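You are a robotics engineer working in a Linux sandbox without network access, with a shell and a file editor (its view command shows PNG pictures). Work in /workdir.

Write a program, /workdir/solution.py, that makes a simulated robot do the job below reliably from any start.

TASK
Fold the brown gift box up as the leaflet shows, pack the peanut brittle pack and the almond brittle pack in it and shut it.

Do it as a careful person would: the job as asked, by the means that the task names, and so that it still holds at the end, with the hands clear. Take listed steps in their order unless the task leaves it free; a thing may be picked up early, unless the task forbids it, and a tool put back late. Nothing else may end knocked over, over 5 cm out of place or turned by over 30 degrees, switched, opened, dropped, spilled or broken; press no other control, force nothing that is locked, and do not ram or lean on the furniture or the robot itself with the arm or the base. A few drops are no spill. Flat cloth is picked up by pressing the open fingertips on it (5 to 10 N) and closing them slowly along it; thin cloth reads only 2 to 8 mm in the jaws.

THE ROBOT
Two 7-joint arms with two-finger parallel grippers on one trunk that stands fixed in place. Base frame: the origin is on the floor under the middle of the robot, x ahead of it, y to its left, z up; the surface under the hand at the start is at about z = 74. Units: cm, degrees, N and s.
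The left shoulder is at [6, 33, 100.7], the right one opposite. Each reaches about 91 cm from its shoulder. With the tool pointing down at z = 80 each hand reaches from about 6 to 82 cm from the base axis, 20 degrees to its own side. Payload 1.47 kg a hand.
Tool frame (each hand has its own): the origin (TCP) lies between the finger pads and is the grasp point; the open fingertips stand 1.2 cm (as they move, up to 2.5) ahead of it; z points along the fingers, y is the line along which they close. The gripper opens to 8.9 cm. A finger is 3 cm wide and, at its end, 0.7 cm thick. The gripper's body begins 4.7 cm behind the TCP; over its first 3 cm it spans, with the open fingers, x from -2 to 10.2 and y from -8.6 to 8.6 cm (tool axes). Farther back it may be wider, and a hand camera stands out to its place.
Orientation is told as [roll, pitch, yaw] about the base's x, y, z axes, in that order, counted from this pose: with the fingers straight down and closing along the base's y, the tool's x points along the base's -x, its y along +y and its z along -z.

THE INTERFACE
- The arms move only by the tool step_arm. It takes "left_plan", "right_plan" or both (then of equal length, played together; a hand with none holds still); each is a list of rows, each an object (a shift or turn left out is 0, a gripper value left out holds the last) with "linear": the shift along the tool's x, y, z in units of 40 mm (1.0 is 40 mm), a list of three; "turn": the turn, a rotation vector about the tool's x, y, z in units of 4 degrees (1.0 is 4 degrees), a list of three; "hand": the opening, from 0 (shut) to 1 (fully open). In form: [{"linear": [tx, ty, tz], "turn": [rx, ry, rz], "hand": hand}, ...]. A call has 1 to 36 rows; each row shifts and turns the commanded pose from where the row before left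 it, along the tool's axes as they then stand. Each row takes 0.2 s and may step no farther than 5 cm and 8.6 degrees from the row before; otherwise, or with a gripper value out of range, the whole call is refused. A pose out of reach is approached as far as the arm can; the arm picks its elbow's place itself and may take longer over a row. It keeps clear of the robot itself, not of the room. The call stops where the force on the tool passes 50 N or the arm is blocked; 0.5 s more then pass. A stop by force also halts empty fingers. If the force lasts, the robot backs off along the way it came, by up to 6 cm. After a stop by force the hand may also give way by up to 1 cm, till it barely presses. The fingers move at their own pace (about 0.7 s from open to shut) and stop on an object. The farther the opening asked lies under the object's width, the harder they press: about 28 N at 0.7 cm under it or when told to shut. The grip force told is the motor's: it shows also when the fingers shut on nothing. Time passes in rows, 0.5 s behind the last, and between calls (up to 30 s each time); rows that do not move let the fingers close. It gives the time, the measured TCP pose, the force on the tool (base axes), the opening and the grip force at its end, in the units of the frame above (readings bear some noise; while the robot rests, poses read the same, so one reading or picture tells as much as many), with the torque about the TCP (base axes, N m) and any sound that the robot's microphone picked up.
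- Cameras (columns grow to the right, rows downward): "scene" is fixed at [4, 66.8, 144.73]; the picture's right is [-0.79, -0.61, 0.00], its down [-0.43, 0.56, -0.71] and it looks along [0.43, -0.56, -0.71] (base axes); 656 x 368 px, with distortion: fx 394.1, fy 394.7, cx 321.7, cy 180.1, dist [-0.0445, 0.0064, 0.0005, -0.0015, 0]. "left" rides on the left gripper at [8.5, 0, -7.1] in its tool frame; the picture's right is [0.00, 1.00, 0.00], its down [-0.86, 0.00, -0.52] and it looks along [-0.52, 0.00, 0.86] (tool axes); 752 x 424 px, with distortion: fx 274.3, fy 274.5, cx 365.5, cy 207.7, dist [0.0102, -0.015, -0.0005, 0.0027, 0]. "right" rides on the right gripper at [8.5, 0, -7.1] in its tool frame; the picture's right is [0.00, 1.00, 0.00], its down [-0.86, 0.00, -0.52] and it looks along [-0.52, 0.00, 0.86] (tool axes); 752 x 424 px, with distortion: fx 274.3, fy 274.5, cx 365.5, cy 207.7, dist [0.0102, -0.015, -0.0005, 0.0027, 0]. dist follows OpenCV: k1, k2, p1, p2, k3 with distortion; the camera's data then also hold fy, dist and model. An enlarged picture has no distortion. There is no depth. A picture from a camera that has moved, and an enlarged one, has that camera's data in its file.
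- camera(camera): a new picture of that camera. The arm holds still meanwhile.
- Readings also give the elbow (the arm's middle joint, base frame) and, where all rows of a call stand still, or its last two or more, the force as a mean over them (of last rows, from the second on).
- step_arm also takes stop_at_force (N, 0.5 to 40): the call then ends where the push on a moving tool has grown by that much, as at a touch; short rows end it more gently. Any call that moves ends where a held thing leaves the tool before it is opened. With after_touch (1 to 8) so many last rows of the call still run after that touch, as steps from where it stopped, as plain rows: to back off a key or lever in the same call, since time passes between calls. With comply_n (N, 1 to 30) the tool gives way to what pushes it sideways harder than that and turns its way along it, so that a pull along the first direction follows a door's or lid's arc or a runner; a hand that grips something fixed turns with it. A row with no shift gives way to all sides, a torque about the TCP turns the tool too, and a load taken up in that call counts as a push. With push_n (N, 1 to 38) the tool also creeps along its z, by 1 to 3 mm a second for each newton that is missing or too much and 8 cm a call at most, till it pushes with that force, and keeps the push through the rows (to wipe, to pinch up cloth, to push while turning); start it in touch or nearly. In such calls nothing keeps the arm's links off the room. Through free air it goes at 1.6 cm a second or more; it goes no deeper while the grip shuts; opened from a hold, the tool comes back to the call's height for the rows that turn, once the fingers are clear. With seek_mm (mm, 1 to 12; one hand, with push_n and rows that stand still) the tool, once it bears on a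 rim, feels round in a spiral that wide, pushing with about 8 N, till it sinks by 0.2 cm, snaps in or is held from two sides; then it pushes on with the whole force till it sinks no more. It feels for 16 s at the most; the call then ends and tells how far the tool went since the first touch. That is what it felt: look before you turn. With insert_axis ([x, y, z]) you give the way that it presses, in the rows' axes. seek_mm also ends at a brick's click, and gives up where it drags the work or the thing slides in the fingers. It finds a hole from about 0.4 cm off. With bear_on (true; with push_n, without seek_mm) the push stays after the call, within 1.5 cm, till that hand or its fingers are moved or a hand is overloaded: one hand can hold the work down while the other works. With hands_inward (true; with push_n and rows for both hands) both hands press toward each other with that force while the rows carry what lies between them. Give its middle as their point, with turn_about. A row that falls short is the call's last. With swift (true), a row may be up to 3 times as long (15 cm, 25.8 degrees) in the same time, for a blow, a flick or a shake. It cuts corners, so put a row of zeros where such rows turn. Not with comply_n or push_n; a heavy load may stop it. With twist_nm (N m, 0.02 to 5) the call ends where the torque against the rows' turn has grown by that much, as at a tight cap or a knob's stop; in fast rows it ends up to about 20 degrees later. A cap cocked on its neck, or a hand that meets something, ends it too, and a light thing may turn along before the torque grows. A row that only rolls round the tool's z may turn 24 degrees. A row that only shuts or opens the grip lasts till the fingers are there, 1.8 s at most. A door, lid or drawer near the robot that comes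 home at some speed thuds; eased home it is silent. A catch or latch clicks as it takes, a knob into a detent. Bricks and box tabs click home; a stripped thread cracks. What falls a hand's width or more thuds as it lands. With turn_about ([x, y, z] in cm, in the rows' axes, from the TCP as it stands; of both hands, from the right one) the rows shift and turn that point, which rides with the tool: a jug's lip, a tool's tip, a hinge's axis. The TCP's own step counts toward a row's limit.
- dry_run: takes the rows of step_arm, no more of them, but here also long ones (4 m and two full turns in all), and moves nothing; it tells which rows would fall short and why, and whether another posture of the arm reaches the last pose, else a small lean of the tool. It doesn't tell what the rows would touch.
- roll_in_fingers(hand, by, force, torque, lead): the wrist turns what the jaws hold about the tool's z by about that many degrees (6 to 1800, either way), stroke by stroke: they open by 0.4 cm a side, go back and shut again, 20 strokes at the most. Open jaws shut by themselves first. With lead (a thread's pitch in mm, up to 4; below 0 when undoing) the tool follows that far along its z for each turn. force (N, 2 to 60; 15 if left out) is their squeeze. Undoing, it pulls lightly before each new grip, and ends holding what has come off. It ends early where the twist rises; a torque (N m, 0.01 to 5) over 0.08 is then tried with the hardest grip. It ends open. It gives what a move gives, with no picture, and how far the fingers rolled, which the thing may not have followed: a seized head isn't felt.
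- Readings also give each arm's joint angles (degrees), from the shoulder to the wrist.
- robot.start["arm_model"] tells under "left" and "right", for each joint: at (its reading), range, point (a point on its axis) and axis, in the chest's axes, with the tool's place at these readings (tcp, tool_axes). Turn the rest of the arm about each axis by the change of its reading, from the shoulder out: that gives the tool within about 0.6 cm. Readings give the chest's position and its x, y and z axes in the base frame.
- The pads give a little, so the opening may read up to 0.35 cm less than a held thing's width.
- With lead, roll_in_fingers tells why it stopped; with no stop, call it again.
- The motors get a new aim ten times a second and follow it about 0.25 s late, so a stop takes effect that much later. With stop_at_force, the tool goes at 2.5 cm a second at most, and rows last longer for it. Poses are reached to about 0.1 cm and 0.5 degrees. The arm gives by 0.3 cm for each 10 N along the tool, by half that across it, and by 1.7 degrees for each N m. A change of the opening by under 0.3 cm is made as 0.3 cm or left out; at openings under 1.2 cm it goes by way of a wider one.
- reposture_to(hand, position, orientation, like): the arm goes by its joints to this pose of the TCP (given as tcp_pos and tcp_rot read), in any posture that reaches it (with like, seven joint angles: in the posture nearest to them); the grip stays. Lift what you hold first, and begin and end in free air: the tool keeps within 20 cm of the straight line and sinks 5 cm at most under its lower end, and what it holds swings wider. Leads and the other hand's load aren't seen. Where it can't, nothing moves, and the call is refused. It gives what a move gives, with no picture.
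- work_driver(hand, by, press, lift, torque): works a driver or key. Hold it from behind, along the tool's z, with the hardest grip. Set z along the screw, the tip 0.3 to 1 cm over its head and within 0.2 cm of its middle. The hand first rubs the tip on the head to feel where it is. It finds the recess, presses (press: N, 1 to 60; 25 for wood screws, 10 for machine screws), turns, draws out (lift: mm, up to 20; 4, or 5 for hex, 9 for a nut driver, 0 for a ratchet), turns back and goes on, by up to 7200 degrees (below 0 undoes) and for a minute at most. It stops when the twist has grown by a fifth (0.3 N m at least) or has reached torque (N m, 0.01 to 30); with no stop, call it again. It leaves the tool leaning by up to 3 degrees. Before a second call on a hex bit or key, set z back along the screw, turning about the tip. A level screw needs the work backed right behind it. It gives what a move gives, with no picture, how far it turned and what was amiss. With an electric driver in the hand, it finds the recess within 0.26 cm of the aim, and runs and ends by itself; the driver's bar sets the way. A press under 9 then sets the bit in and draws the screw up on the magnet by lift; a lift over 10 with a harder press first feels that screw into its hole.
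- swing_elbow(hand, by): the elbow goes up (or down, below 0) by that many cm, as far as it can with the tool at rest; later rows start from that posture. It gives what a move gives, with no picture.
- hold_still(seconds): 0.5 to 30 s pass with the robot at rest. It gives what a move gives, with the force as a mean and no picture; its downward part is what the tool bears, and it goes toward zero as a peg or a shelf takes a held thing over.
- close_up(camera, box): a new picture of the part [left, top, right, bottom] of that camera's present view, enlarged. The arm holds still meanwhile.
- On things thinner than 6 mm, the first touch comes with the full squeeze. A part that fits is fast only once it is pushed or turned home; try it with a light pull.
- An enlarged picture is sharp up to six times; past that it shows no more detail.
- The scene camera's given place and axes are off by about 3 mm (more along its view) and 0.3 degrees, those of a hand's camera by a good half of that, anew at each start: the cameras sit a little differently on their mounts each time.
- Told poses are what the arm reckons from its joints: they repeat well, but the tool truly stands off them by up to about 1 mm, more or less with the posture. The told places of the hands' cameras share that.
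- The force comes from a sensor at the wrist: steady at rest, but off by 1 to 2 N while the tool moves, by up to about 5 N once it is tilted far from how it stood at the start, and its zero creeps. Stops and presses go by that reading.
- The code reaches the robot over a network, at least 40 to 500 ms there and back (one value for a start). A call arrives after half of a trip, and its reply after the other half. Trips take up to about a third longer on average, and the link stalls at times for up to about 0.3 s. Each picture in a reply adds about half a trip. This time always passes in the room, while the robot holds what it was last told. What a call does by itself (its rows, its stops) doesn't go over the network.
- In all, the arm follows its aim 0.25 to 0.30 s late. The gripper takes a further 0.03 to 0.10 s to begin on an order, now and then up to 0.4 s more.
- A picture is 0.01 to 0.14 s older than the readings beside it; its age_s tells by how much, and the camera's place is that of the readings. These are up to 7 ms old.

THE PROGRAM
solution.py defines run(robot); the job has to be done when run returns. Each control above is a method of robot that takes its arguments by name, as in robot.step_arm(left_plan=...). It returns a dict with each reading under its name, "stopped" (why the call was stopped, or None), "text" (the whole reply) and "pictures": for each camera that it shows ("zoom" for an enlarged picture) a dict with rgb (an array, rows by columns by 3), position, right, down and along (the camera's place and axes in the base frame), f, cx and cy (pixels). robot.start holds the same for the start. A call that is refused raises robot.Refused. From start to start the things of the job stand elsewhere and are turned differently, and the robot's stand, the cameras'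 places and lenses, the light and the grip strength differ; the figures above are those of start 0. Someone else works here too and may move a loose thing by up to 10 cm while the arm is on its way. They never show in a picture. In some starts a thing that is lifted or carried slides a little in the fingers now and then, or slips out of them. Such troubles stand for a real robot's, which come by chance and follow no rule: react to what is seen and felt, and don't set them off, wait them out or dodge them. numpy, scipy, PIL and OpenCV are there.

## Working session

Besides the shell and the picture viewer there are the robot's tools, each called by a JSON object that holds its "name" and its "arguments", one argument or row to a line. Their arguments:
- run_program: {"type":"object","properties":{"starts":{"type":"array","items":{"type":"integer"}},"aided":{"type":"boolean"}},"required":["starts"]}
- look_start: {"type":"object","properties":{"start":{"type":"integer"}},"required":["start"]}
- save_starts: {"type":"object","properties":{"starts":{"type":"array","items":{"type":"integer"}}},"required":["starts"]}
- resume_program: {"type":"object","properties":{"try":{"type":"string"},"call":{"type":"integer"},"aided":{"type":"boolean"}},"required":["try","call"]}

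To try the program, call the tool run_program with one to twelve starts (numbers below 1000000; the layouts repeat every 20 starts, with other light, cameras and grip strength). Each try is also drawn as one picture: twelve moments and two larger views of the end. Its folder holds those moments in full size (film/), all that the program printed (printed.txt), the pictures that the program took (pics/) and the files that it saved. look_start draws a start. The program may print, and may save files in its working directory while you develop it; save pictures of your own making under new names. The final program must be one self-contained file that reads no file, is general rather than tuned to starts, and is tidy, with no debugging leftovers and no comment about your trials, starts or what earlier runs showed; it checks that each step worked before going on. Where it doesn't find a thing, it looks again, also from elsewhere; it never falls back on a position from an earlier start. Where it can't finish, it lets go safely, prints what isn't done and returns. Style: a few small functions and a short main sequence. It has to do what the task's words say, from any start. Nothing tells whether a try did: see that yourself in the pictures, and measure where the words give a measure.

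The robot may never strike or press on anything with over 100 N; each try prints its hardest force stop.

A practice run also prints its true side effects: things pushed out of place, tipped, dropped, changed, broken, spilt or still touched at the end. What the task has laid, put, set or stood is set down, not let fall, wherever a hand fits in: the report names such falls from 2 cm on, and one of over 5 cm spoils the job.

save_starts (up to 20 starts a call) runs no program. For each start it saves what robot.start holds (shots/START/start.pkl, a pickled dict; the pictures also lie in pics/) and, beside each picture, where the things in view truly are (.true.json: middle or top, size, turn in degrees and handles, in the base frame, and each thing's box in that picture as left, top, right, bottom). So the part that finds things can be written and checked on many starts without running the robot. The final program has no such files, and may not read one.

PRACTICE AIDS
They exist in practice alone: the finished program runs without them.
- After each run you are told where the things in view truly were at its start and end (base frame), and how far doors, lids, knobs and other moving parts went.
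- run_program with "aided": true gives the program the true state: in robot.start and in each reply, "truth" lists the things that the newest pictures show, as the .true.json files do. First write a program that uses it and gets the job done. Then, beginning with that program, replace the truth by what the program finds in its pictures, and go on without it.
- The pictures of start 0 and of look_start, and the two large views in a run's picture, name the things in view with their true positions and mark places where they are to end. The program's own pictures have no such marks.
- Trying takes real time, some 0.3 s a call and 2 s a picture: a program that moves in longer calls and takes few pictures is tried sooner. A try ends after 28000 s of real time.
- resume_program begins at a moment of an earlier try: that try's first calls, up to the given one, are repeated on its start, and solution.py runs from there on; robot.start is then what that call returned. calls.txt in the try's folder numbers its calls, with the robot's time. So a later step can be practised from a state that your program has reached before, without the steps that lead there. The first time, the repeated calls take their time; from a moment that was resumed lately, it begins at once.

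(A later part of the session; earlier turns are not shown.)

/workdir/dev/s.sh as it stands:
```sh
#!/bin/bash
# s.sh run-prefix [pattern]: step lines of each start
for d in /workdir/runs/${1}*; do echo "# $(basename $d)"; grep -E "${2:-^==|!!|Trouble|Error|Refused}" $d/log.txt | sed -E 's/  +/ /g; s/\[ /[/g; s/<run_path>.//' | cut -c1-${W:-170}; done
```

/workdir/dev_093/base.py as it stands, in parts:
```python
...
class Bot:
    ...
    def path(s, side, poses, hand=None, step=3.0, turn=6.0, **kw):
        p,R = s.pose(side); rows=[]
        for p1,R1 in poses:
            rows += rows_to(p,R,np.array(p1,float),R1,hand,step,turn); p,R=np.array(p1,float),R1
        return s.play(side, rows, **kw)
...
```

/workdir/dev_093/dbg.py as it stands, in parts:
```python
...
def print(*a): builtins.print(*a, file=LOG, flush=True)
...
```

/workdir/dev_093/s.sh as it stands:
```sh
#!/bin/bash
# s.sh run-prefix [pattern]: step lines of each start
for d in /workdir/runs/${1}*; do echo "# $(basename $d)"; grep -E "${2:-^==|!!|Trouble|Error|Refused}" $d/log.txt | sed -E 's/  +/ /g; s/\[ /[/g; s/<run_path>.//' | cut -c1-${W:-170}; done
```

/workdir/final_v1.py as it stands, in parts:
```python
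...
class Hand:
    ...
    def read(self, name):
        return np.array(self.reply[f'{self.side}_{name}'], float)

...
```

```bash
cd /workdir && for d in runs/094_start*; do echo "$d calls=$(wc -l < $d/calls.txt) right=$(ls $d/pics | grep -c 'right.*png') left=$(ls $d/pics | grep -c 'left.*png') scene=$(ls $d/pics | grep -c 'scene.*png')"; done; grep -n "^def " solution.py
```

```text
runs/094_start1000 calls=649 right=8 left=35 scene=1
runs/094_start10999 calls=713 right=10 left=39 scene=1
runs/094_start2143 calls=708 right=8 left=38 scene=1
runs/094_start3276 calls=674 right=8 left=37 scene=1
runs/094_start4302 calls=685 right=9 left=37 scene=1
runs/094_start5447 calls=671 right=8 left=37 scene=1
runs/094_start6588 calls=710 right=9 left=38 scene=1
runs/094_start7610 calls=701 right=8 left=38 scene=1
runs/094_start8733 calls=687 right=9 left=37 scene=1
runs/094_start9857 calls=643 right=8 left=35 scene=1
24:def attempts(trouble, count=3):
32:def vec(*values):
36:def turn(axis, degrees):
40:def tool(yaw, roll=0.0, pitch=0.0):
45:def leaning(axes, toward, degrees):
49:def arc(hinge, start, toward, radii, angles):
54:def tip_reach(width):
237:def corners(shape):
243:def edges(shape):
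280:def brown(r, g, b):
284:def red(r, g, b):
288:def green(r, g, b):
292:def search(view, colour, shape, yaws, height, cell=0.5, guess=None):
312:def refine(view, colour, shape, frame, base=0.0):
334:def hover(hand, spot, height=36, yaw=180):
341:def glance(hand):
346:def look(hand, spot, height=36, yaw=180):
351:def locate(view, shape, guess=None):
363:def survey(hand, shape, guess=None, over=1):
374:def calibrate(hand, box):
381:def board_edge(view, box):
391:def angle_seen(hand, box, flap):
400:def is_raised(hand, box):
406:def lid_seen(hand, box):
414:def find_pack(hand, colour, spot):
434:def drag(hand, box, goal, edge):
450:def hold(hand, eye, box, shape, at, lean, force, low=None):
462:def hold_tray(hand, eye, box, shape):
467:def prise(hand, holder, box, flap, axes, force, angle=34):
496:def turn_over(hand, box, flap, axes, angle, seconds):
513:def fold_flap(hand, holder, box, flap, over, least, seconds, force=14):
531:def fold_ear(hand, box, side, end, axes):
548:def fold_ear_pair(hand, box, end):
564:def nudge(hand, box, side):
572:def raise_front(hand, holder, box):
585:def roll_front(hand, box):
598:def pinch_front(hand, box):
618:def press_front(hand, box):
630:def heel(box, v, z, lean):
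636:def on_lid(wall, lid, reach):
643:def lift_lid(hand, box, length):
658:def raise_lid(hand, box, length):
668:def raise_back(hand, box):
682:def stand_lid(hand, box, length, flat=False):
695:def lay_lid(hand, box):
710:def shut_lid(hand, guide, box):
737:def press_lid(hand, box):
750:def pick(hand, pack, colour, slack):
769:def set_down(hand, most):
777:def put_in(hand, eye, box, u):
797:def lay_out(left, right, box):
816:def fold_sides(left, right, box):
824:def fold_ears(left, right, box):
835:def fold_front(left, right, box):
851:def slide_tray(left, right, box):
870:def fold_back(left, right, box):
876:def fold_lid_flaps(left, right, box):
893:def open_lid(left, right, box):
901:def put_packs_in(left, right, box):
920:def shut(left, right, box):
939:def let_go(hand):
948:def run(robot):
```

```bash
cd /workdir && sed -n 410,432p solution.py && sed -n 748,796p solution.py && sed -n 899,959p solution.py && python3 - <<'E'
from PIL import Image, ImageDraw
d='runs/094_start10999/pics/'
n=['573_left','580_right','583_left','587_right','598_left','622_right','625_left','628_right','632_left','636_right','646_left','653_right','656_left','660_right','696_right','699_left']
W,H=470,265
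m=Image.new('RGB',(W*4,H*4))
for i,k in enumerate(n):
    im=Image.open(d+k+'.png').convert('RGB').resize((W,H)); ImageDraw.Draw(im).text((4,4),k,fill=(255,255,0))
    m.paste(im,(W*(i%4),H*(i//4)))
m.save('/tmp/m10999.png')
E
```

```text
    above = box.point([(8.2, v, 6.5) for v in np.linspace(-6, -3, 12)])
    return np.mean(green(*view.at(inside)) > 0.5) < 0.02, view.is_bare(above)


def find_pack(hand, colour, spot):
    """Look for a pack, first over this spot, then elsewhere, and at last from nearly above it."""
    for spot in [spot[:2], spot[:2] - (5, 9), (46, -25), (44, 2), (56, -20)]:
        for _ in range(2):
            view = look(hand, spot)
            pack, score = search(view, colour, PACK, range(-30, 150, 4), 2)
            pack, found = refine(view, colour, PACK, pack, 0.6)
            if score < 0.18 or found < 0.35:
                break
            if np.linalg.norm(pack.origin[:2] - spot) < 12:
                return pack
            spot = pack.origin[:2]
    raise Trouble('a pack was not found')


# ---- Handling the card

Flap = namedtuple('Flap', 'hinge out length')

# ---- Handling the packs

def pick(hand, pack, colour, slack):
    """Take a pack gently across its width, if it is still where it was seen; tell whether it is held."""
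    at = lambda z: pack.pose((0, 0, z), tool(90), 7.4)
    hand.swing_to(at(14), pack.yaw - 270)
    hand.move(at(9), width=7.4, settle=2)
    seen, score = search(glance(hand), colour, PACK, [pack.yaw], 2.3)
    if score < 0.2 or not pack.is_near(seen, slack):
        return False
    hand.tare()
    hand.move(at(1.4), step=1, stop_at_force=6)
    hand.touch(-UP, 1.8, step=0.2)
    hand.shift(0, 0, 0.9)
    if hand.grip(4.7) > 4.8 and hand.read('grip_force') > 4:
        return True
    hand.grip(7.4)
    hand.move(at(9))
    return False


def set_down(hand, most):
    """Lower a held pack until it rests, and let go of it."""
    hand.tare()
    hand.touch(-UP, most, step=0.15)
    hand.grip(6.1)
    hand.shift(0, 0, 10, step=1.5)


def put_in(hand, eye, box, u):
    """Carry a held pack low to the box, lift it over the front wall and set it down on the floor."""
    at = lambda v, z: box.pose((u, v, z), tool(90), 5.2)
    lifted = lambda z: (vec(*hand.aim[0][:2], at(0, z)[0][2]), hand.aim[1])
    height = lambda: hand.aim[0][2] - TABLE - tip_reach(5.2)
    holds = lambda: hand.read('grip_force') > 4
    carry = lambda *poses, **options: hand.move(*poses, step=1.5, swing=6, carrying=True, **options) and holds()
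    clear = max(height() + 5.4, 6.2)
    if box.local(hand.aim[0])[1] < -17:
        box = carry(lifted(4.1), at(-17, 4.1)) and locate(glance(eye), RIM, box)
    if box and carry(lifted(clear), at(0.1, clear)):
        carry(at(0.1, 2.7), stop_at_force=6)
    set_down(hand, height() if holds() else 0)


# ---- The steps

ASIDE = vec(46, -26)




def put_packs_in(left, right, box):
    """put the peanut and the almond brittle in"""
    side = 1
    for colour in (red, green):
        spot = ASIDE
        for _ in attempts('a pack could not be put in', 7):
            pack = find_pack(right, colour, spot)
            box, _ = survey(left, RIM, box, 26)
            u, v, _ = box.local(pack.point(corners(PACK))).T
            if max(abs(u)) < 7.5 and max(abs(v - 0.6)) < 6.5:
                break
            spot, may_lean = pack.origin, v.max() > -9
            if pick(right, pack, colour, slack=6 if may_lean else 1.6):
                put_in(right, left, box, 3.45 * side)
                spot = box.point(-7 * V)
        side = -np.sign(u.mean())
    return box


def shut(left, right, box):
    """shut the lid"""
    covered = False
    for _ in attempts('the lid did not stay down'):
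        if not covered:
            right.swing_to(box.pose((0, -14, 18), tool(90, 25), 6), -270)
            box = hold_tray(right, left, box, RIM)
            shut_lid(left, right, box)
            hover(right, ASIDE)
        press_lid(left, box)
        covered, down = lid_seen(left, box)
        if covered and down:
            return box


STEPS = [lay_out, fold_sides, fold_ears, fold_front, slide_tray, fold_back, fold_lid_flaps, open_lid,
         put_packs_in, shut]


def let_go(hand):
    """Take a hand gently off whatever it holds or presses, and lift it clear."""
    if hand.pinning:
        hand.unpin()
    elif hand.aim[0][2] < TABLE + 12:
        hand.grip(hand.read('grip_width') + 1.2)
    hand.shift(0, 0, max(TABLE + 24 - hand.aim[0][2], 0), step=1.5)


def run(robot):
    left, right, box = Hand(robot, 'left'), Hand(robot, 'right'), None
    left.other, right.other = right, left
    for done, step in enumerate(STEPS):
        try:
            box = step(left, right, box)
        except (Trouble, robot.Refused) as trouble:
            print(f'Stopped: {trouble}. Not done:', '; '.join(step.__doc__ for step in STEPS[done:]))
            let_go(left)
            let_go(right)
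            return
    print('The box is folded, packed and shut.')
```

```bash
cd /workdir && sed -n 505,645p runs/094_start10999/calls.txt | cut -c1-170
```

```text
505 901.0 s step_arm
506 902.4 s step_arm
507 903.7 s step_arm
508 905.0 s step_arm
509 906.3 s step_arm
510 907.5 s step_arm
511 908.9 s step_arm
512 910.2 s step_arm
513 913.3 s step_arm
514 915.2 s step_arm
515 920.9 s hold_still
516 926.4 s step_arm
517 929.7 s reposture_to
518 930.6 s step_arm
519 930.8 s camera
520 932.6 s step_arm
521 933.9 s step_arm
522 934.9 s step_arm
523 936.2 s step_arm
524 938.5 s reposture_to
525 939.4 s step_arm
526 939.5 s camera
527 941.8 s reposture_to
528 942.6 s step_arm
529 942.9 s camera
530 944.7 s reposture_to
531 945.6 s step_arm
532 947.1 s step_arm
533 947.2 s camera
534 948.7 s step_arm
535 952.4 s step_arm
536 953.7 s step_arm
537 955.0 s step_arm
538 956.3 s step_arm
539 957.6 s step_arm
540 958.5 s step_arm
541 960.4 s step_arm
542 964.5 s step_arm
543 964.6 s camera
544 968.2 s step_arm
545 970.4 s step_arm
546 971.7 s step_arm
547 973.0 s step_arm
548 974.2 s step_arm
549 975.6 s step_arm
550 976.8 s step_arm
551 978.1 s step_arm
552 979.5 s step_arm
553 980.8 s step_arm
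554 982.0 s step_arm
555 983.3 s step_arm
556 984.6 s step_arm
557 985.9 s step_arm
558 987.2 s step_arm
559 988.5 s step_arm
560 989.8 s step_arm
561 991.1 s step_arm
562 992.4 s step_arm
563 994.5 s step_arm
564 996.6 s step_arm
565 998.7 s reposture_to
566 999.6 s step_arm
567 999.8 s camera
568 1001.8 s reposture_to
569 1002.7 s step_arm
570 1002.9 s camera
571 1004.9 s reposture_to
572 1005.8 s step_arm
573 1006.0 s camera
574 1007.2 s reposture_to
575 1008.1 s step_arm
576 1008.2 s camera
577 1011.0 s reposture_to
578 1012.6 s step_arm
579 1014.1 s step_arm
580 1014.3 s camera
581 1015.7 s step_arm
582 1019.4 s step_arm
583 1020.7 s step_arm
584 1022.0 s step_arm
585 1023.3 s step_arm
586 1025.1 s step_arm
587 1026.0 s step_arm
588 1027.9 s step_arm
589 1031.4 s step_arm
590 1031.5 s camera
591 1033.5 s step_arm
592 1034.8 s step_arm
593 1036.5 s step_arm
594 1038.6 s step_arm
595 1040.7 s reposture_to
596 1041.5 s step_arm
597 1041.8 s camera
598 1043.0 s reposture_to
599 1043.9 s step_arm
600 1044.1 s camera
601 1046.2 s reposture_to
602 1047.1 s step_arm
603 1048.6 s step_arm
604 1048.7 s camera
605 1050.1 s step_arm
606 1053.9 s step_arm
607 1055.2 s step_arm
608 1056.5 s step_arm
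609 1057.8 s step_arm
610 1059.1 s step_arm
611 1060.3 s step_arm
612 1061.6 s step_arm
613 1062.9 s step_arm
614 1064.2 s step_arm
615 1065.1 s step_arm
616 1067.0 s step_arm
617 1070.5 s step_arm
618 1072.6 s step_arm
619 1073.8 s step_arm
620 1075.1 s step_arm
621 1076.4 s step_arm
622 1077.7 s step_arm
623 1079.0 s step_arm
624 1080.2 s step_arm
625 1081.5 s step_arm
626 1082.8 s step_arm
627 1084.2 s step_arm
628 1085.4 s step_arm
629 1086.7 s step_arm
630 1088.0 s step_arm
631 1089.4 s step_arm
632 1090.7 s step_arm
633 1092.0 s step_arm
634 1093.3 s step_arm
635 1095.4 s step_arm
636 1097.5 s step_arm
637 1099.9 s reposture_to
638 1100.8 s step_arm
639 1101.0 s camera
640 1102.2 s reposture_to
641 1103.1 s step_arm
642 1103.3 s camera
643 1105.6 s reposture_to
644 1106.5 s step_arm
645 1108.9 s reposture_to
```

View /tmp/m10999.png

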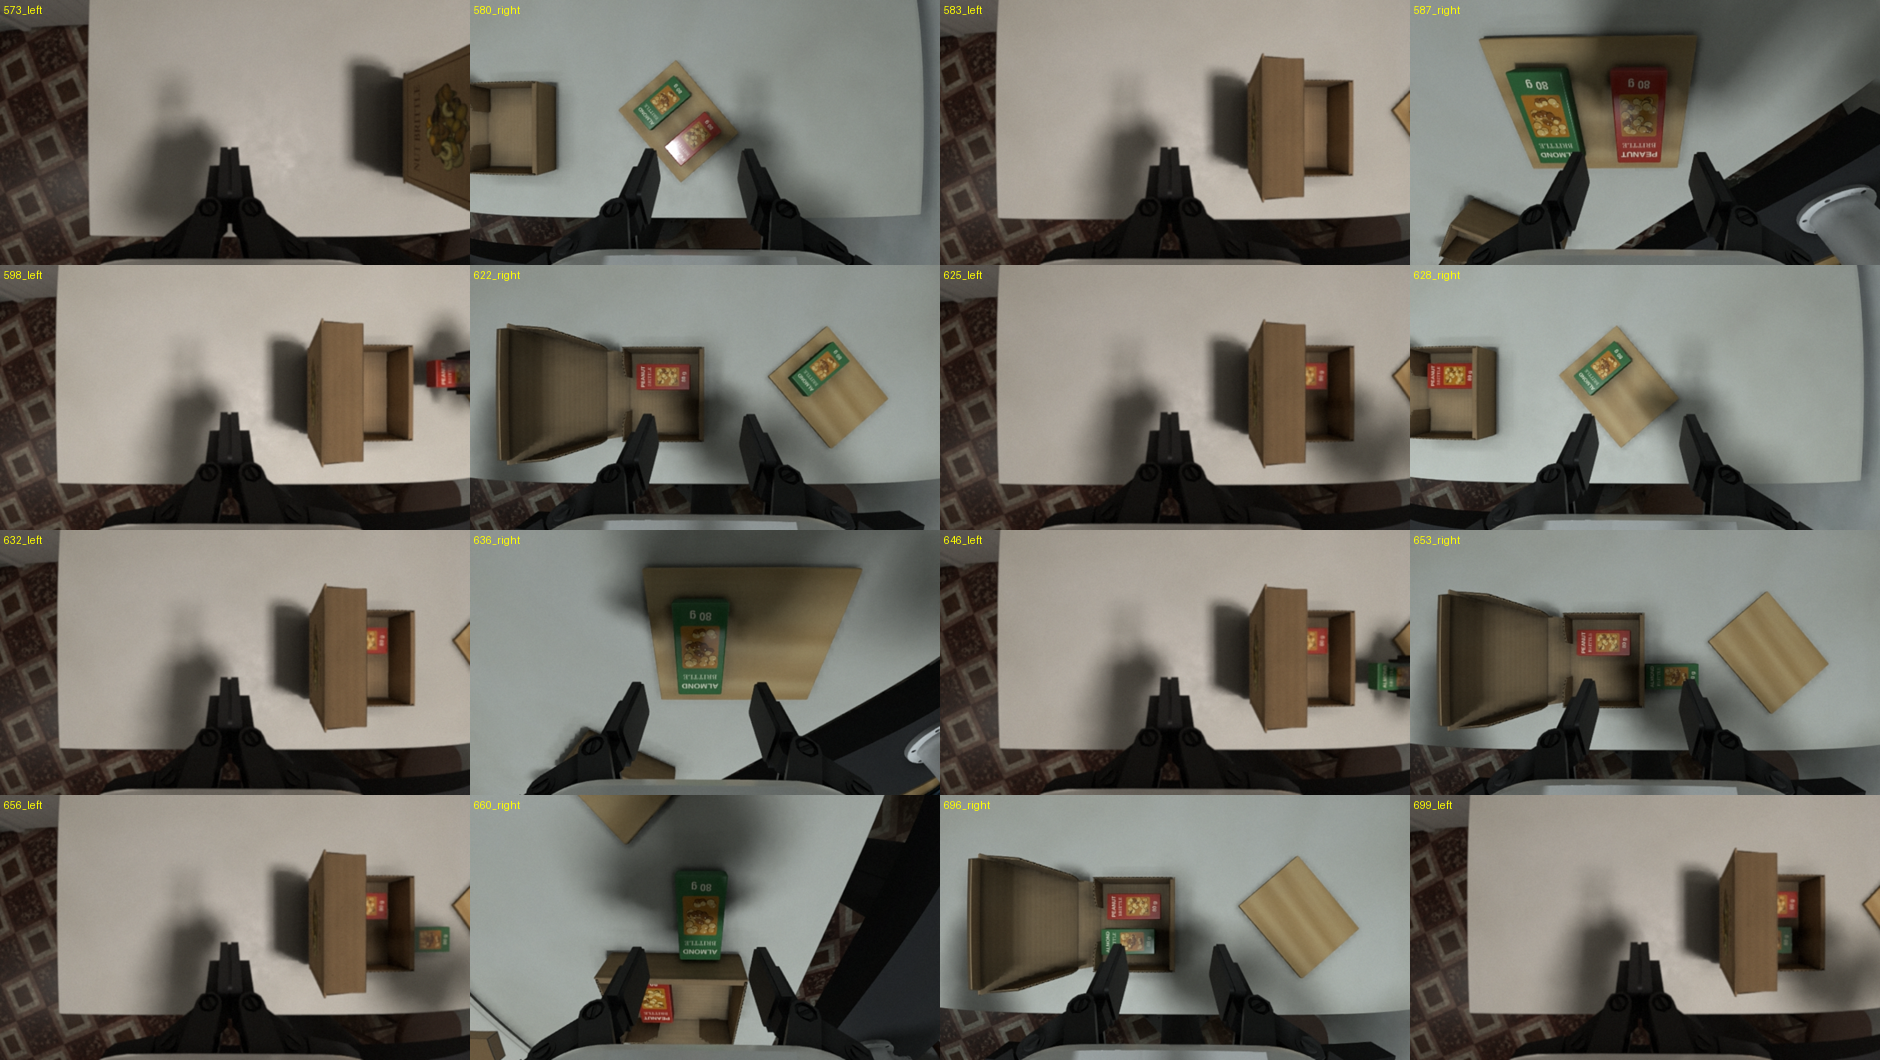

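```bash
cd /workdir && python3 - <<'E'
from PIL import Image, ImageDraw
import glob, os
d='runs/094_start10999/pics/'
n=[('646_left',(560,100,752,330)),('653_right',(220,90,500,330)),('696_right',(170,90,450,330)),('699_left',(480,90,752,330))]
m=Image.new('RGB',(1600,1300))
for i,(k,b) in enumerate(n):
    im=Image.open(d+k+'.png').convert('RGB').crop(b); s=min(800/im.width,650/im.height)
    im=im.resize((int(im.width*s),int(im.height*s)),Image.LANCZOS); ImageDraw.Draw(im).text((4,4),k,fill=(255,255,0))
    m.paste(im,(800*(i%2),650*(i//2)))
m.save('/tmp/z10999.png')
W,H=376,212
ss=[4302,6588,8733,1000]
m=Image.new('RGB',(W*4,H*8))
for r,s in enumerate(ss):
    fs=sorted(glob.glob(f'runs/094_start{s}/pics/*_right.png'))[2:]
    for i,f in enumerate(fs):
        im=Image.open(f).convert('RGB').resize((W,H)); ImageDraw.Draw(im).text((4,4),f'{s} '+os.path.basename(f),fill=(255,255,0))
        m.paste(im,(W*(i%4),H*(2*r+i//4)))
m.save('/tmp/mextra.png')
E
ls runs/094_start10999/film; cat runs/094_start10999/pics/646_left.json | head -40; sed -n 57,235p solution.py
```

```text
00_0s.png
01_46s.png
02_97s.png
03_137s.png
04_197s.png
05_275s.png
06_428s.png
07_593s.png
08_737s.png
09_863s.png
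10_1062s.png
11_1229s.png
{"position": [46.07, 38.44, 110.08], "right": [-0.0011, -1.0, 0.0007], "down": [-1.0, 0.0011, 0.0034], "along": [-0.0034, -0.0007, -1.0], "f": 274.3, "cx": 365.5, "cy": 207.7, "fy": 274.5, "dist": [0.0102, -0.015, -0.0005, 0.0027, 0], "model": "radial", "age_s": 0.028}

class Frame:
    """A place and heading on the table."""

    def __init__(self, x, y, yaw):
        self.origin, self.yaw, self.axes = vec(x, y, TABLE), yaw, turn('z', yaw)

    def point(self, p):
        return self.origin + np.asarray(p, float) @ self.axes.T

    def local(self, p):
        return (np.asarray(p, float) - self.origin) @ self.axes

    def is_near(self, other, distance=0.8, degrees=3):
        return bool(other) and (np.linalg.norm(self.origin - other.origin) < distance
                                and abs((self.yaw - other.yaw + 180) % 360 - 180) < degrees)

    def pose(self, tip, axes, width, pad=(0, 0, 0)):
        """The TCP pose that puts the fingertips' middle, or the edge of the pad facing `pad`, at tip."""
        across = axes[:, 1] * np.sign(axes[:, 1] @ pad) * width / 2
        return self.point(np.asarray(tip, float) + across - axes[:, 2] * tip_reach(width)), self.axes @ axes


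# ---- The arms

class Hand:
    """One arm, with the pose that it was last told."""

    def __init__(self, robot, side):
        self.robot, self.side, self.reply, self.other = robot, side, robot.start, None
        self.aim = self.measured()
        self.zero, self.camera_error = vec(0, 0, 0), vec(0, 0, 0)
        self.pinning, self.clicks = False, 0

    def call(self, control, **arguments):
        self.reply = control(**arguments)
        self.clicks += ''.join(re.findall('heard:.*', self.reply['text'])).count('click')

    def read(self, name):
        return np.array(self.reply[f'{self.side}_{name}'], float)

    def measured(self):
        return self.read('tcp_pos'), turn('xyz', self.read('tcp_rot')) @ DOWN

    def route(self, poses, step, swing):
        """The poses, filled in so that each is one row from the one before."""
        route, (p, axes) = [], self.aim
        for goal, goal_axes in poses:
            twist = Rotation.from_matrix(axes.T @ goal_axes).as_rotvec()
            n = int(max(np.linalg.norm(goal - p) / step, np.degrees(np.linalg.norm(twist)) / swing) - 1e-6) + 1
            route += [(p + (goal - p) * i / n, axes @ Rotation.from_rotvec(twist * i / n).as_matrix())
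                      for i in range(1, n + 1)]
            p, axes = goal, goal_axes
        return route

    def move(self, *poses, step=3.5, swing=7.0, width=None, settle=0, carrying=False, **options):
        """Go through the poses; tell whether the last was reached. Losing a touched thing stops only a carry."""
        route = self.route(poses, step, swing)
        route += [route[-1] if route else self.aim] * settle
        while route:
            part = route[:36]
            rows = [{'linear': ((q - p) @ axes / 4).tolist(),
                     'turn': (Rotation.from_matrix(axes.T @ after).as_rotvec(degrees=True) / 4).tolist()}
                    for (p, axes), (q, after) in zip([self.aim] + part, part)]
            if width is not None:
                rows = [dict(row, hand=min(width / FULL, 1.0)) for row in rows]
            self.call(self.robot.step_arm, **{self.side + '_plan': rows}, **options)
            why = self.reply['stopped'] or ''
            if not why and 'out of reach' not in self.reply['text']:
                self.aim, route = part[-1], route[36:]
                continue
            self.aim = self.measured()
            self.other.resume(self.reply)
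            if carrying or 'left the tool' not in why:
                return False
            route = self.route(route[max(int(re.search(r'row (\d+)', why)[1]) - 2, 0):], step, swing)
        return True

    def resume(self, reply):
        """A stop of the other arm slackens this one too: take up the old pose again."""
        self.reply, before = reply, self.aim
        self.aim = self.measured()
        if np.linalg.norm(before[0] - self.aim[0]) > 0.3:
            self.move(before, step=1)

    def swing_to(self, pose, yaw):
        """Go by the joints, elbow up, to a pose in free air; yaw tells how the wrist is to be wound."""
        p, axes = pose
        sign = 1 if self.side == 'left' else -1
        bearing = np.degrees(np.arctan2(33 - sign * p[1], p[0] - 6))
        like = vec(bearing, 15, 0, 110, 0, 80, np.clip(bearing - 180 + sign * yaw, -170, 170))
        angles = Rotation.from_matrix(axes @ DOWN).as_euler('xyz', degrees=True)
        self.call(self.robot.reposture_to, hand=self.side, position=p.tolist(), orientation=angles.tolist(),
                  like=like.tolist())
        self.aim = self.measured()
        self.move(pose)

    def shift(self, *by, **options):
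        return self.move((self.aim[0] + by, self.aim[1]), **options)

    def back_off(self, distance, **options):
        self.shift(*(-distance * self.aim[1][:, 2]), **options)

    def grip(self, width):
        self.move(width=width, settle=4)
        return float(self.read('grip_width'))

    def wait(self, seconds):
        self.call(self.robot.hold_still, seconds=seconds)

    def tare(self):
        self.move(settle=3)
        self.zero = self.read('ft_force')

    def push(self):
        """The force that the tool puts on what it touches."""
        return self.zero - self.read('ft_force')

    def give(self):
        """How far the tool yields for each newton, as a matrix: a little in each joint and a little all round."""
        model, spin, offset, lines = self.robot.start['arm_model'][self.side], np.eye(3), np.zeros(3), []
        for axis, point, by in zip(model['axis'], model['point'], self.read('joint angles') - model['at']):
            axis, point = spin @ axis, spin @ point + offset
            lines.append((axis, point))
            step = Rotation.from_rotvec(axis * by, degrees=True).as_matrix()
            spin, offset = step @ spin, step @ (offset - point) + point
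        levers = np.array([np.cross(axis, spin @ model['tcp'] + offset - point) for axis, point in lines])
        return 12e-6 * levers.T @ levers + 0.018 * np.eye(3)

    def touch(self, way, most, force=2.0, step=0.12):
        """Creep along way, by at most that far, until the tool meets something."""
        for _ in np.arange(0, most, step):
            if self.push() @ way > force:
                return True
            self.shift(*(way * step), settle=2)
        return self.push() @ way > force

    def bear(self, force, rounds=3):
        """Make the tool, which is in touch, push with this force; less where the arm would bend too far."""
        for _ in range(rounds):
            bent = self.aim[0] - self.measured()[0] + self.give() @ (force - self.push())
            goal = force * min(1, 3.2 / np.linalg.norm(bent))
            if np.linalg.norm(goal - self.push()) > 0.8 + 0.05 * np.linalg.norm(goal):
                self.shift(*(self.give() @ (goal - self.push())), step=0.4, settle=2)
        return np.linalg.norm(goal - self.push()) < 2.5 + 0.15 * np.linalg.norm(goal)

    def pin(self, box, at, axes, force, low=None, width=6):
        """Press the spread fingertips down on the box; tell whether they hold it."""
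        low = low or CARD + abs(axes[2, 0]) * 1.5
        self.move(box.pose((*at, low + 7), axes, width), width=width)
        self.move(box.pose((*at, low + 0.6), axes, width))
        self.tare()
        self.pinning = True
        self.move(box.pose((*at, low), axes, width), step=0.4, settle=1)
        return self.touch(-UP, 0.8) and self.bear(-force * UP)

    def unpin(self):
        if self.pinning:
            self.pinning = False
            self.bear(-8 * UP, rounds=1)
            self.shift(*(self.give() @ UP * 16), step=0.5)
            self.back_off(9)


# ---- Seeing

# Right halves of outlines, front to back, as (u, v, height); height 0 starts a stretch that is no firm edge.
FRONT = [(0, -16.95, .3), (3.1, -16.95, 0), (3.2, -17.25, .3), (6.2, -17.25, 0), (6.3, -16.95, .3), (8, -16.95, .3),
         (8.35, -13, 0)]
SIDES = [(8.9, -13, .3), (11.85, -13, .3), (12.85, -11.05, .3), (12.85, -7.4, 0), (13.05, -7.2, .3), (13.05, 7.45, 0),
         (12.9, 7.6, .3), (12.9, 10.6, .3), (11.9, 12.6, 0)]
LID = [(8.7, 12.6, 0), (10.4, 14.2, .3), (11.85, 16.8, .3), (11.85, 24.3, .3), (8.2, 25.7, 0), (7.7, 26.4, .3),
       (6.5, 30.1, .3), (0, 30.1, 0)]
WALLS = [(0, -7.8, 4.75), (8.75, -7.8, 4.5), (8.75, 7.5, 0)]
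BLANK, OPEN = FRONT + SIDES + LID, FRONT + [(8.7, -13, 0)] + LID
TRAY, RIM, BACK = WALLS + LID, WALLS + [(0, 7.5, 0)], [(0, 12.6, 0)] + LID
PACK = [(0, -5.4, 1.8), (2.6, -5.4, 1.8), (2.6, 5.4, 1.8), (0, 5.4, 0)]
```

View /tmp/z10999.png

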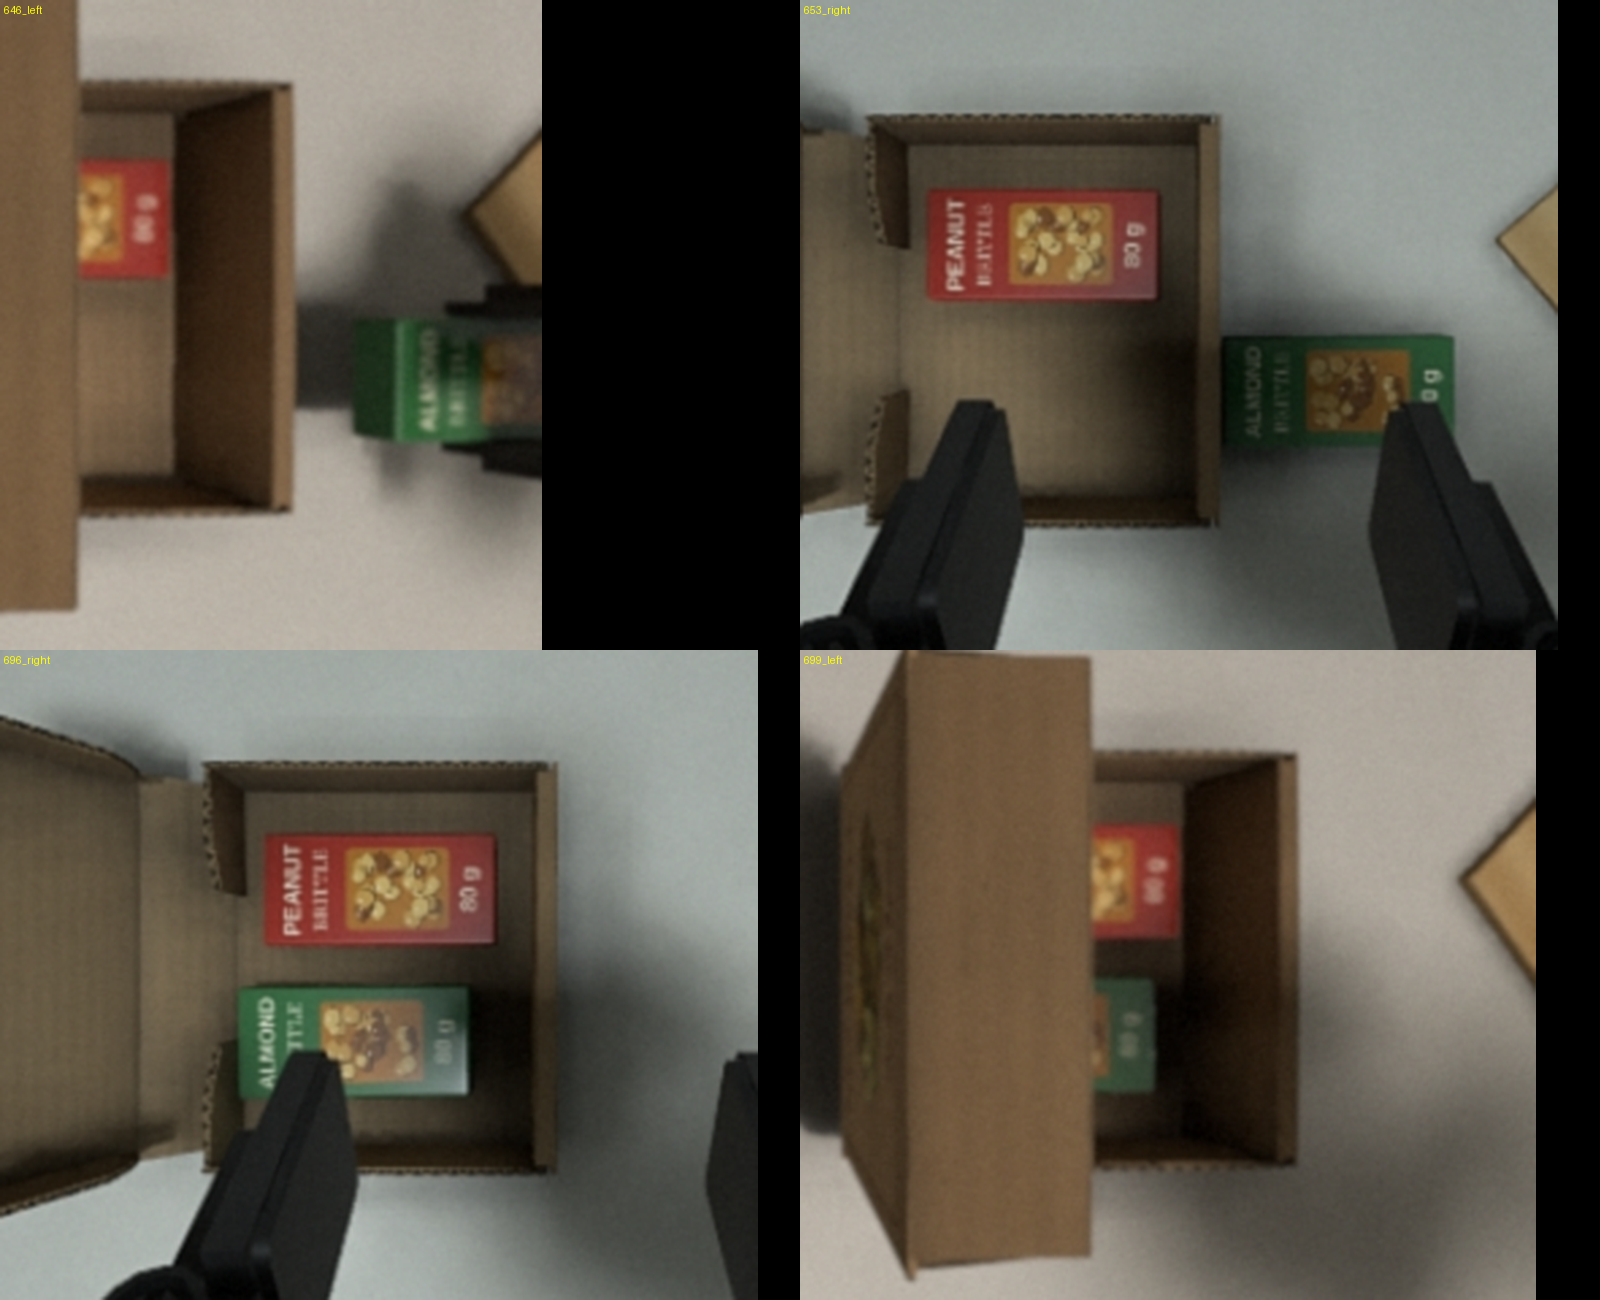

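View /tmp/mextra.png

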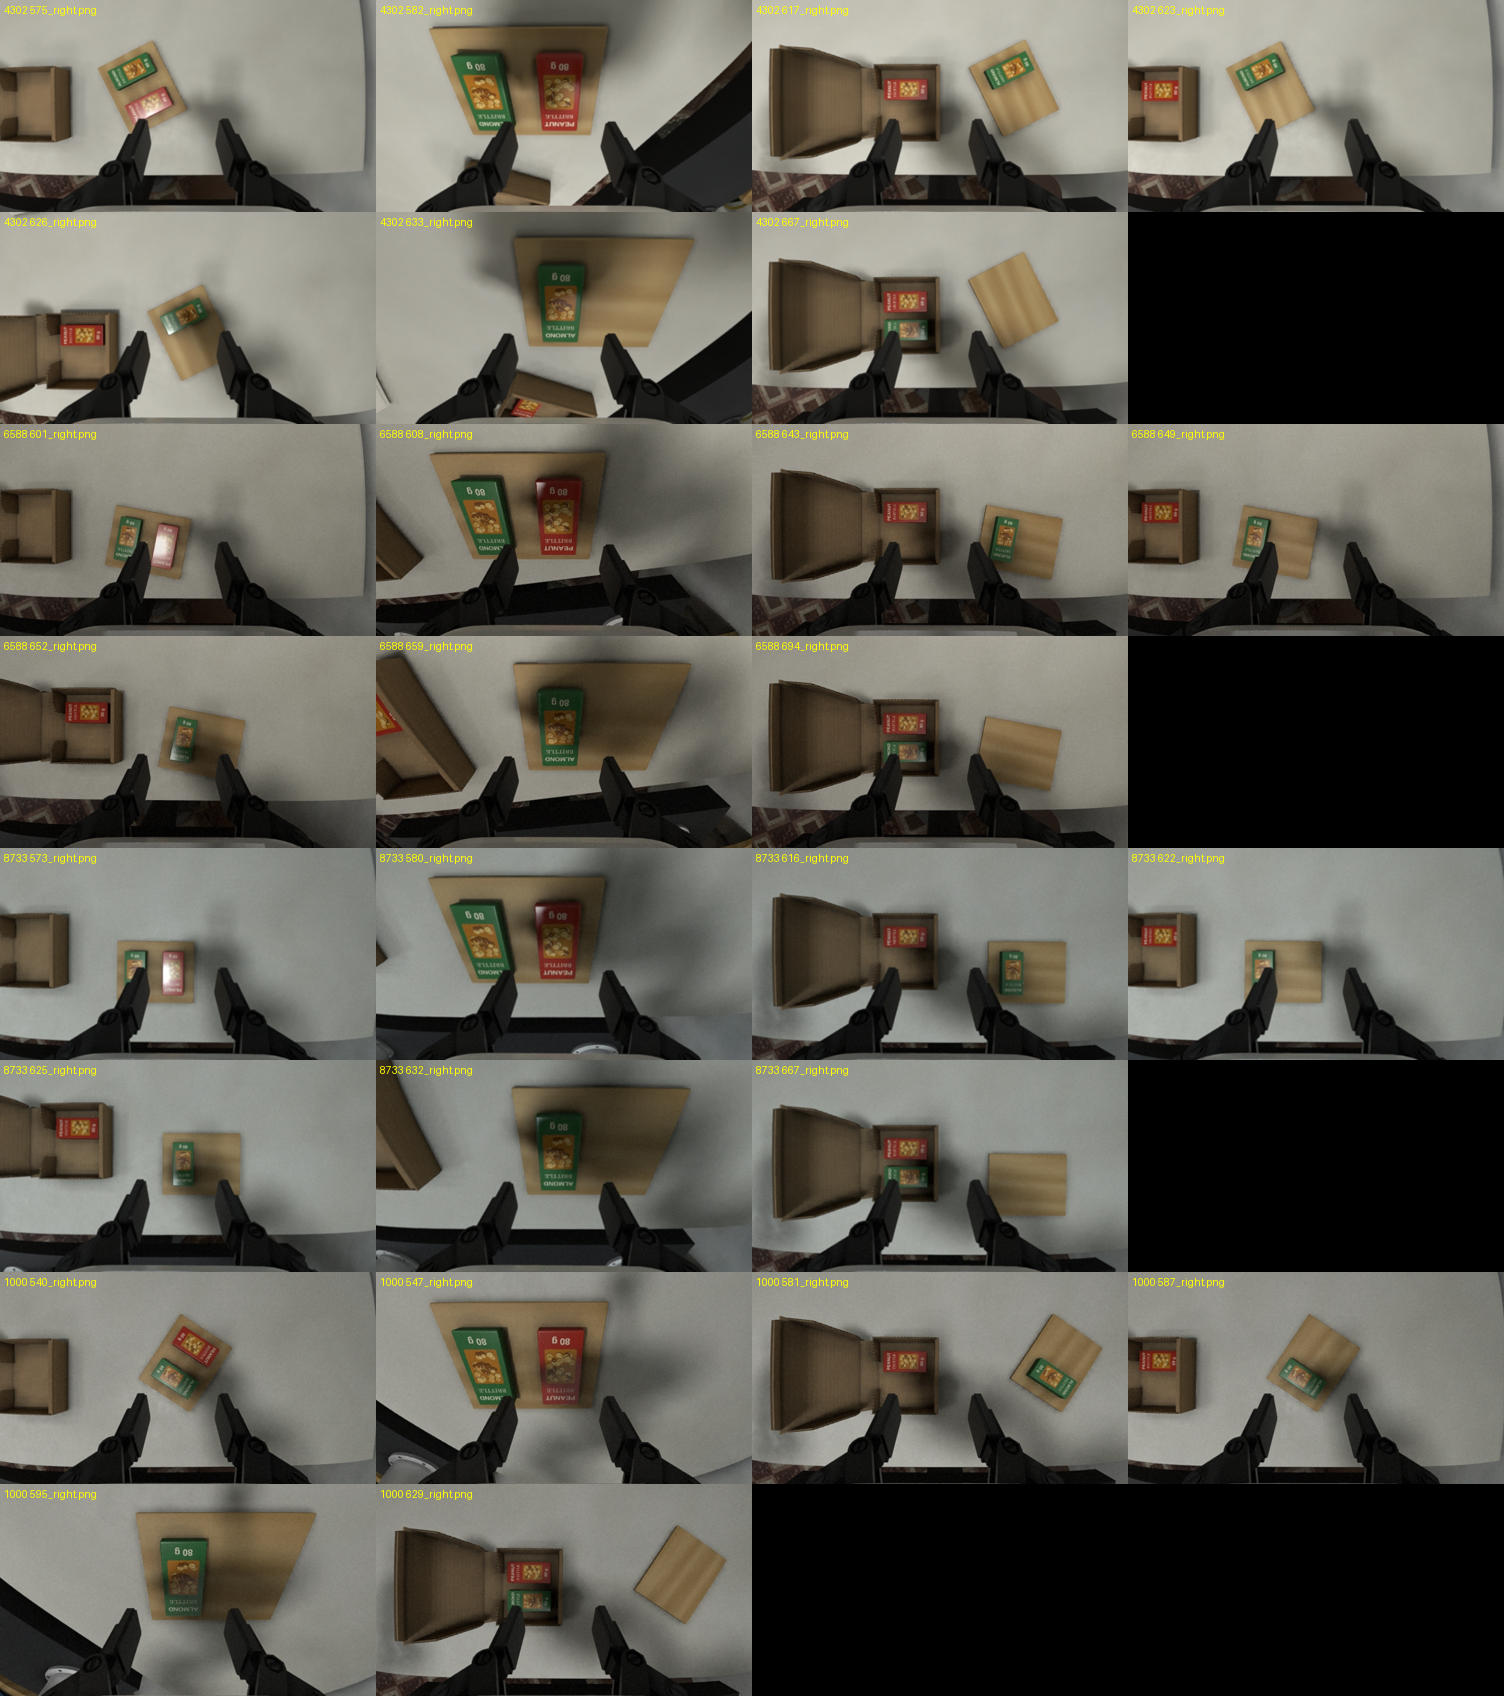

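```bash
cd /workdir && cat > solution.py <<'E'
def run(robot):
    print('stopped:', robot.start['stopped'])
    print(robot.start['text'])
E
grep -n "^TABLE\|^FULL\|^CARD" final_v1.py; sed -n 52,56p final_v1.py; sed -n 8,22p final_v1.py
```

```text
16:TABLE, CARD = 74.0, 0.3
17:FULL, HALF = 8.87, 4.4


def tip_reach(width):
    """How far the fingertips stand ahead of the TCP at this opening."""
    return np.sqrt(30.25 - (width / 2 - 0.89) ** 2) - 2.98

import cv2
import numpy as np
from scipy.ndimage import map_coordinates
from scipy.spatial.transform import Rotation

U, V, UP = np.eye(3)
DOWN = np.diag([-1.0, 1.0, -1.0])
TABLE, CARD = 74.0, 0.3
FULL, HALF = 8.87, 4.4


class Trouble(Exception):
    """A step could not be done."""
```

{"name": "resume_program", "arguments": {
  "try": "094_start10999",
  "call": 591
}}

```text
start 10999: the program ran to its end; ended at 1034 s after 0 calls; force stops 0; side effects: none; picture: runs/095_start10999/film.png
truly, at the start (base frame, cm): brown gift box middle [41.8, 10.1, 74.1], turned -113.0 degrees; peanut brittle pack middle [44.0, -24.9, 75.7], turned 41.0 degrees; brown gift box inside top [42.0, 10.0, 74.3], turned -113.0 degrees; almond brittle pack middle [51.1, -18.8, 75.7], turned 41.0 degrees; brittle board middle [47.6, -21.9, 74.4], turned 41.0 degrees; brown gift box left side middle [46.0, 20.2, 74.1], turned to 0.0 degrees (shut 90.0, open 0.0); brown gift box right back ear middle [46.7, -3.8, 74.1], turned to 0.0 degrees (shut 90.0, open 0.0); brown gift box back wall middle [51.0, 6.3, 74.1], turned to -0.0 degrees (shut 90.0, open 0.0); brown gift box left back ear middle [55.1, 16.3, 74.1], turned to 0.0 degrees (shut 90.0, open 0.0); brown gift box front wall middle [32.6, 13.9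, 74.1], turned to -0.0 degrees (shut 90.0, open 0.0); brown gift box left front ear middle [36.6, 24.1, 74.1], turned to -0.0 degrees (shut 90.0, open 0.0); brown gift box right lid wing middle [56.1, -6.6, 74.1], turned to 0.0 degrees (shut 90.0, open 0.0); brown gift box wall top middle [30.3, 14.9, 74.1], turned to -0.0 degrees (shut 90.0, open 0.0); brown gift box right side middle [37.6, 0.0, 74.1], turned to 0.0 degrees (shut 90.0, open 0.0); brown gift box inner wall middle [27.9, 15.9, 74.1], turned to -0.0 degrees (shut 90.0, open 0.0); brown gift box right front ear middle [28.2, 4.0, 74.1], turned to -0.0 degrees (shut 90.0, open 0.0)
truly, at the end (base frame, cm): brown gift box middle [46.1, 12.1, 74.1], turned 0.0 degrees; peanut brittle pack middle [49.6, 12.4, 75.2], turned 0.0 degrees; brown gift box inside top [46.1, 12.2, 74.3], turned 0.0 degrees; almond brittle pack middle [42.8, -1.4, 74.9], turned 0.0 degrees; brown gift box wall top middle [46.1, 4.7, 78.7], turned to 88.9 degrees (shut 90.0, open 0.0); brown gift box left front ear middle [40.3, 4.7, 76.4], turned to 89.6 degrees (shut 90.0, open 0.0); brown gift box front wall middle [46.1, 4.4, 76.4], turned to 89.3 degrees (shut 90.0, open 0.0); brown gift box inner wall middle [46.1, 5.1, 76.4], turned to 90.2 degrees (shut 90.0, open 0.0); brown gift box right front ear middle [51.9, 4.7, 76.4], turned to 89.6 degrees (shut 90.0, open 0.0); brown gift box left side middle [37.4, 12.1, 76.4], turned to 89.1 degrees (shut 90.0, open 0.0); brown gift box lid flap middle [46.1, 26.5, 92.3], turned to 57.1 degrees (shut 90.0, open 0.0); brown gift box right side middle [54.8, 12.1, 76.4], turned to 89.1 degrees (shut 90.0, open 0.0); brown gift box left back ear middle [40.0, 19.3, 76.4], turned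 to 91.6 degrees (shut 90.0, open 0.0); brown gift box lid middle [46.1, 25.3, 84.1], turned to 25.8 degrees (shut 90.0, open 0.0); brown gift box left lid wing middle [38.1, 23.7, 84.9], turned to 95.4 degrees (shut 90.0, open 0.0); brown gift box right back ear middle [52.3, 19.3, 76.4], turned to 91.6 degrees (shut 90.0, open 0.0)
truly, parts that move: brown gift box left side turns from 90 (shut) to 0 (open) degrees: 0 at the start, 0 to 146.9 on the way, 89.1 at the end; brown gift box right back ear turns from 90 (shut) to 0 (open) degrees: 0 at the start, -27.9 to 159.9 on the way, 91.6 at the end; brown gift box back wall turns from 90 (shut) to 0 (open) degrees: -0 at the start, -0 to 90.6 on the way, 45 at the end; brown gift box left back ear turns from 90 (shut) to 0 (open) degrees: 0 at the start, -29.1 to 159.9 on the way, 91.6 at the end; brown gift box front wall turns from 90 (shut) to 0 (open) degrees: -0 at the start, -0 to 90.6 on the way, 89.3 at the end; brown gift box left front ear turns from 90 (shut) to 0 (open) degrees: -0 at the start, -29.1 to 156.9 on the way, 89.6 at the end; brown gift box right lid wing turns from 90 (shut) to 0 (open) degrees: 0 at the start, 0 to 163.1 on the way, 94.8 at the end; brown gift box wall top turns from 90 (shut) to 0 (open) degrees: -0 at the start, -0 to 98.2 on the way, 88.9 at the end
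stopped: stopped in row 7 (right hand): the held thing left the tool; the commanded pose is now the measured one
time_s: 1033.5
left_tcp_pos: [42.39, 38.39, 99.56]
left_tcp_rot: [0.0, 31.0, 179.9]
left_ft_force: [-0.7, -0.4, -0.3]
left_wrist_torque: [0.04, -0.12, 0.07]
left_grip_width: 0.0
left_grip_force: 22.9
left_joint angles: [-12.1, -43.3, 1.9, 160.3, 12.3, 33.0, -19.0]
left_elbow: [-9.91, 29.4, 125.6]
right_tcp_pos: [42.78, 1.29, 82.52]
right_tcp_rot: [-0.2, 0.0, 90.1]
right_ft_force: [-0.2, 0.4, 0.4]
right_wrist_torque: [-0.08, -0.06, -0.02]
right_grip_width: 4.67
right_grip_force: 0.0
right_joint angles: [41.6, 17.3, 1.5, 120.0, -0.9, 42.6, 133.6]
right_elbow: [16.21, -23.8, 127.11]
right joints allow a turn about the tool's z of: [50.0, -350.0]
chest position: [0.0, -0.0, 100.69]
chest axes: [[1.0, -0.0001, 0.0], [0.0001, 1.0, 0.0], [0.0, 0.0, 1.0]]
stopped in row 7 (right hand): the held thing left the tool; the commanded pose is now the measured one
```

```bash
cd /workdir && cp final_v1.py solution.py && md5sum solution.py && python3 -c "import ast;ast.parse(open('solution.py').read())" && cat dev/q.sh
```

```text
41bbd9a45945e4156890b3f0c013d1ed  solution.py
#!/bin/bash
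W=150 /workdir/dev/s.sh $1 '!!|Trouble|Error|Refused|lid below|card to|ears out|angle seen|in box|near' | sed -E 's/ \|.*//; s/ l -?[0-9]+ -?[0-9]+ -?[0-9]+ w[0-9.]+//' | tr '\n' ';' | sed 's/# /\n# /g' | sed -E "s/angle seen /a/g; s/ears out \[\]/e/g; s/ None //g; s/; +/;/g; s/card to/c/g; s/!! [0-9.]+ right\['heard: click, click'\]/CC/; s/in box/b/g; s/near/n/g; s/([0-9]\.[0-9])[0-9]/\1/g" | cut -c1-700
```

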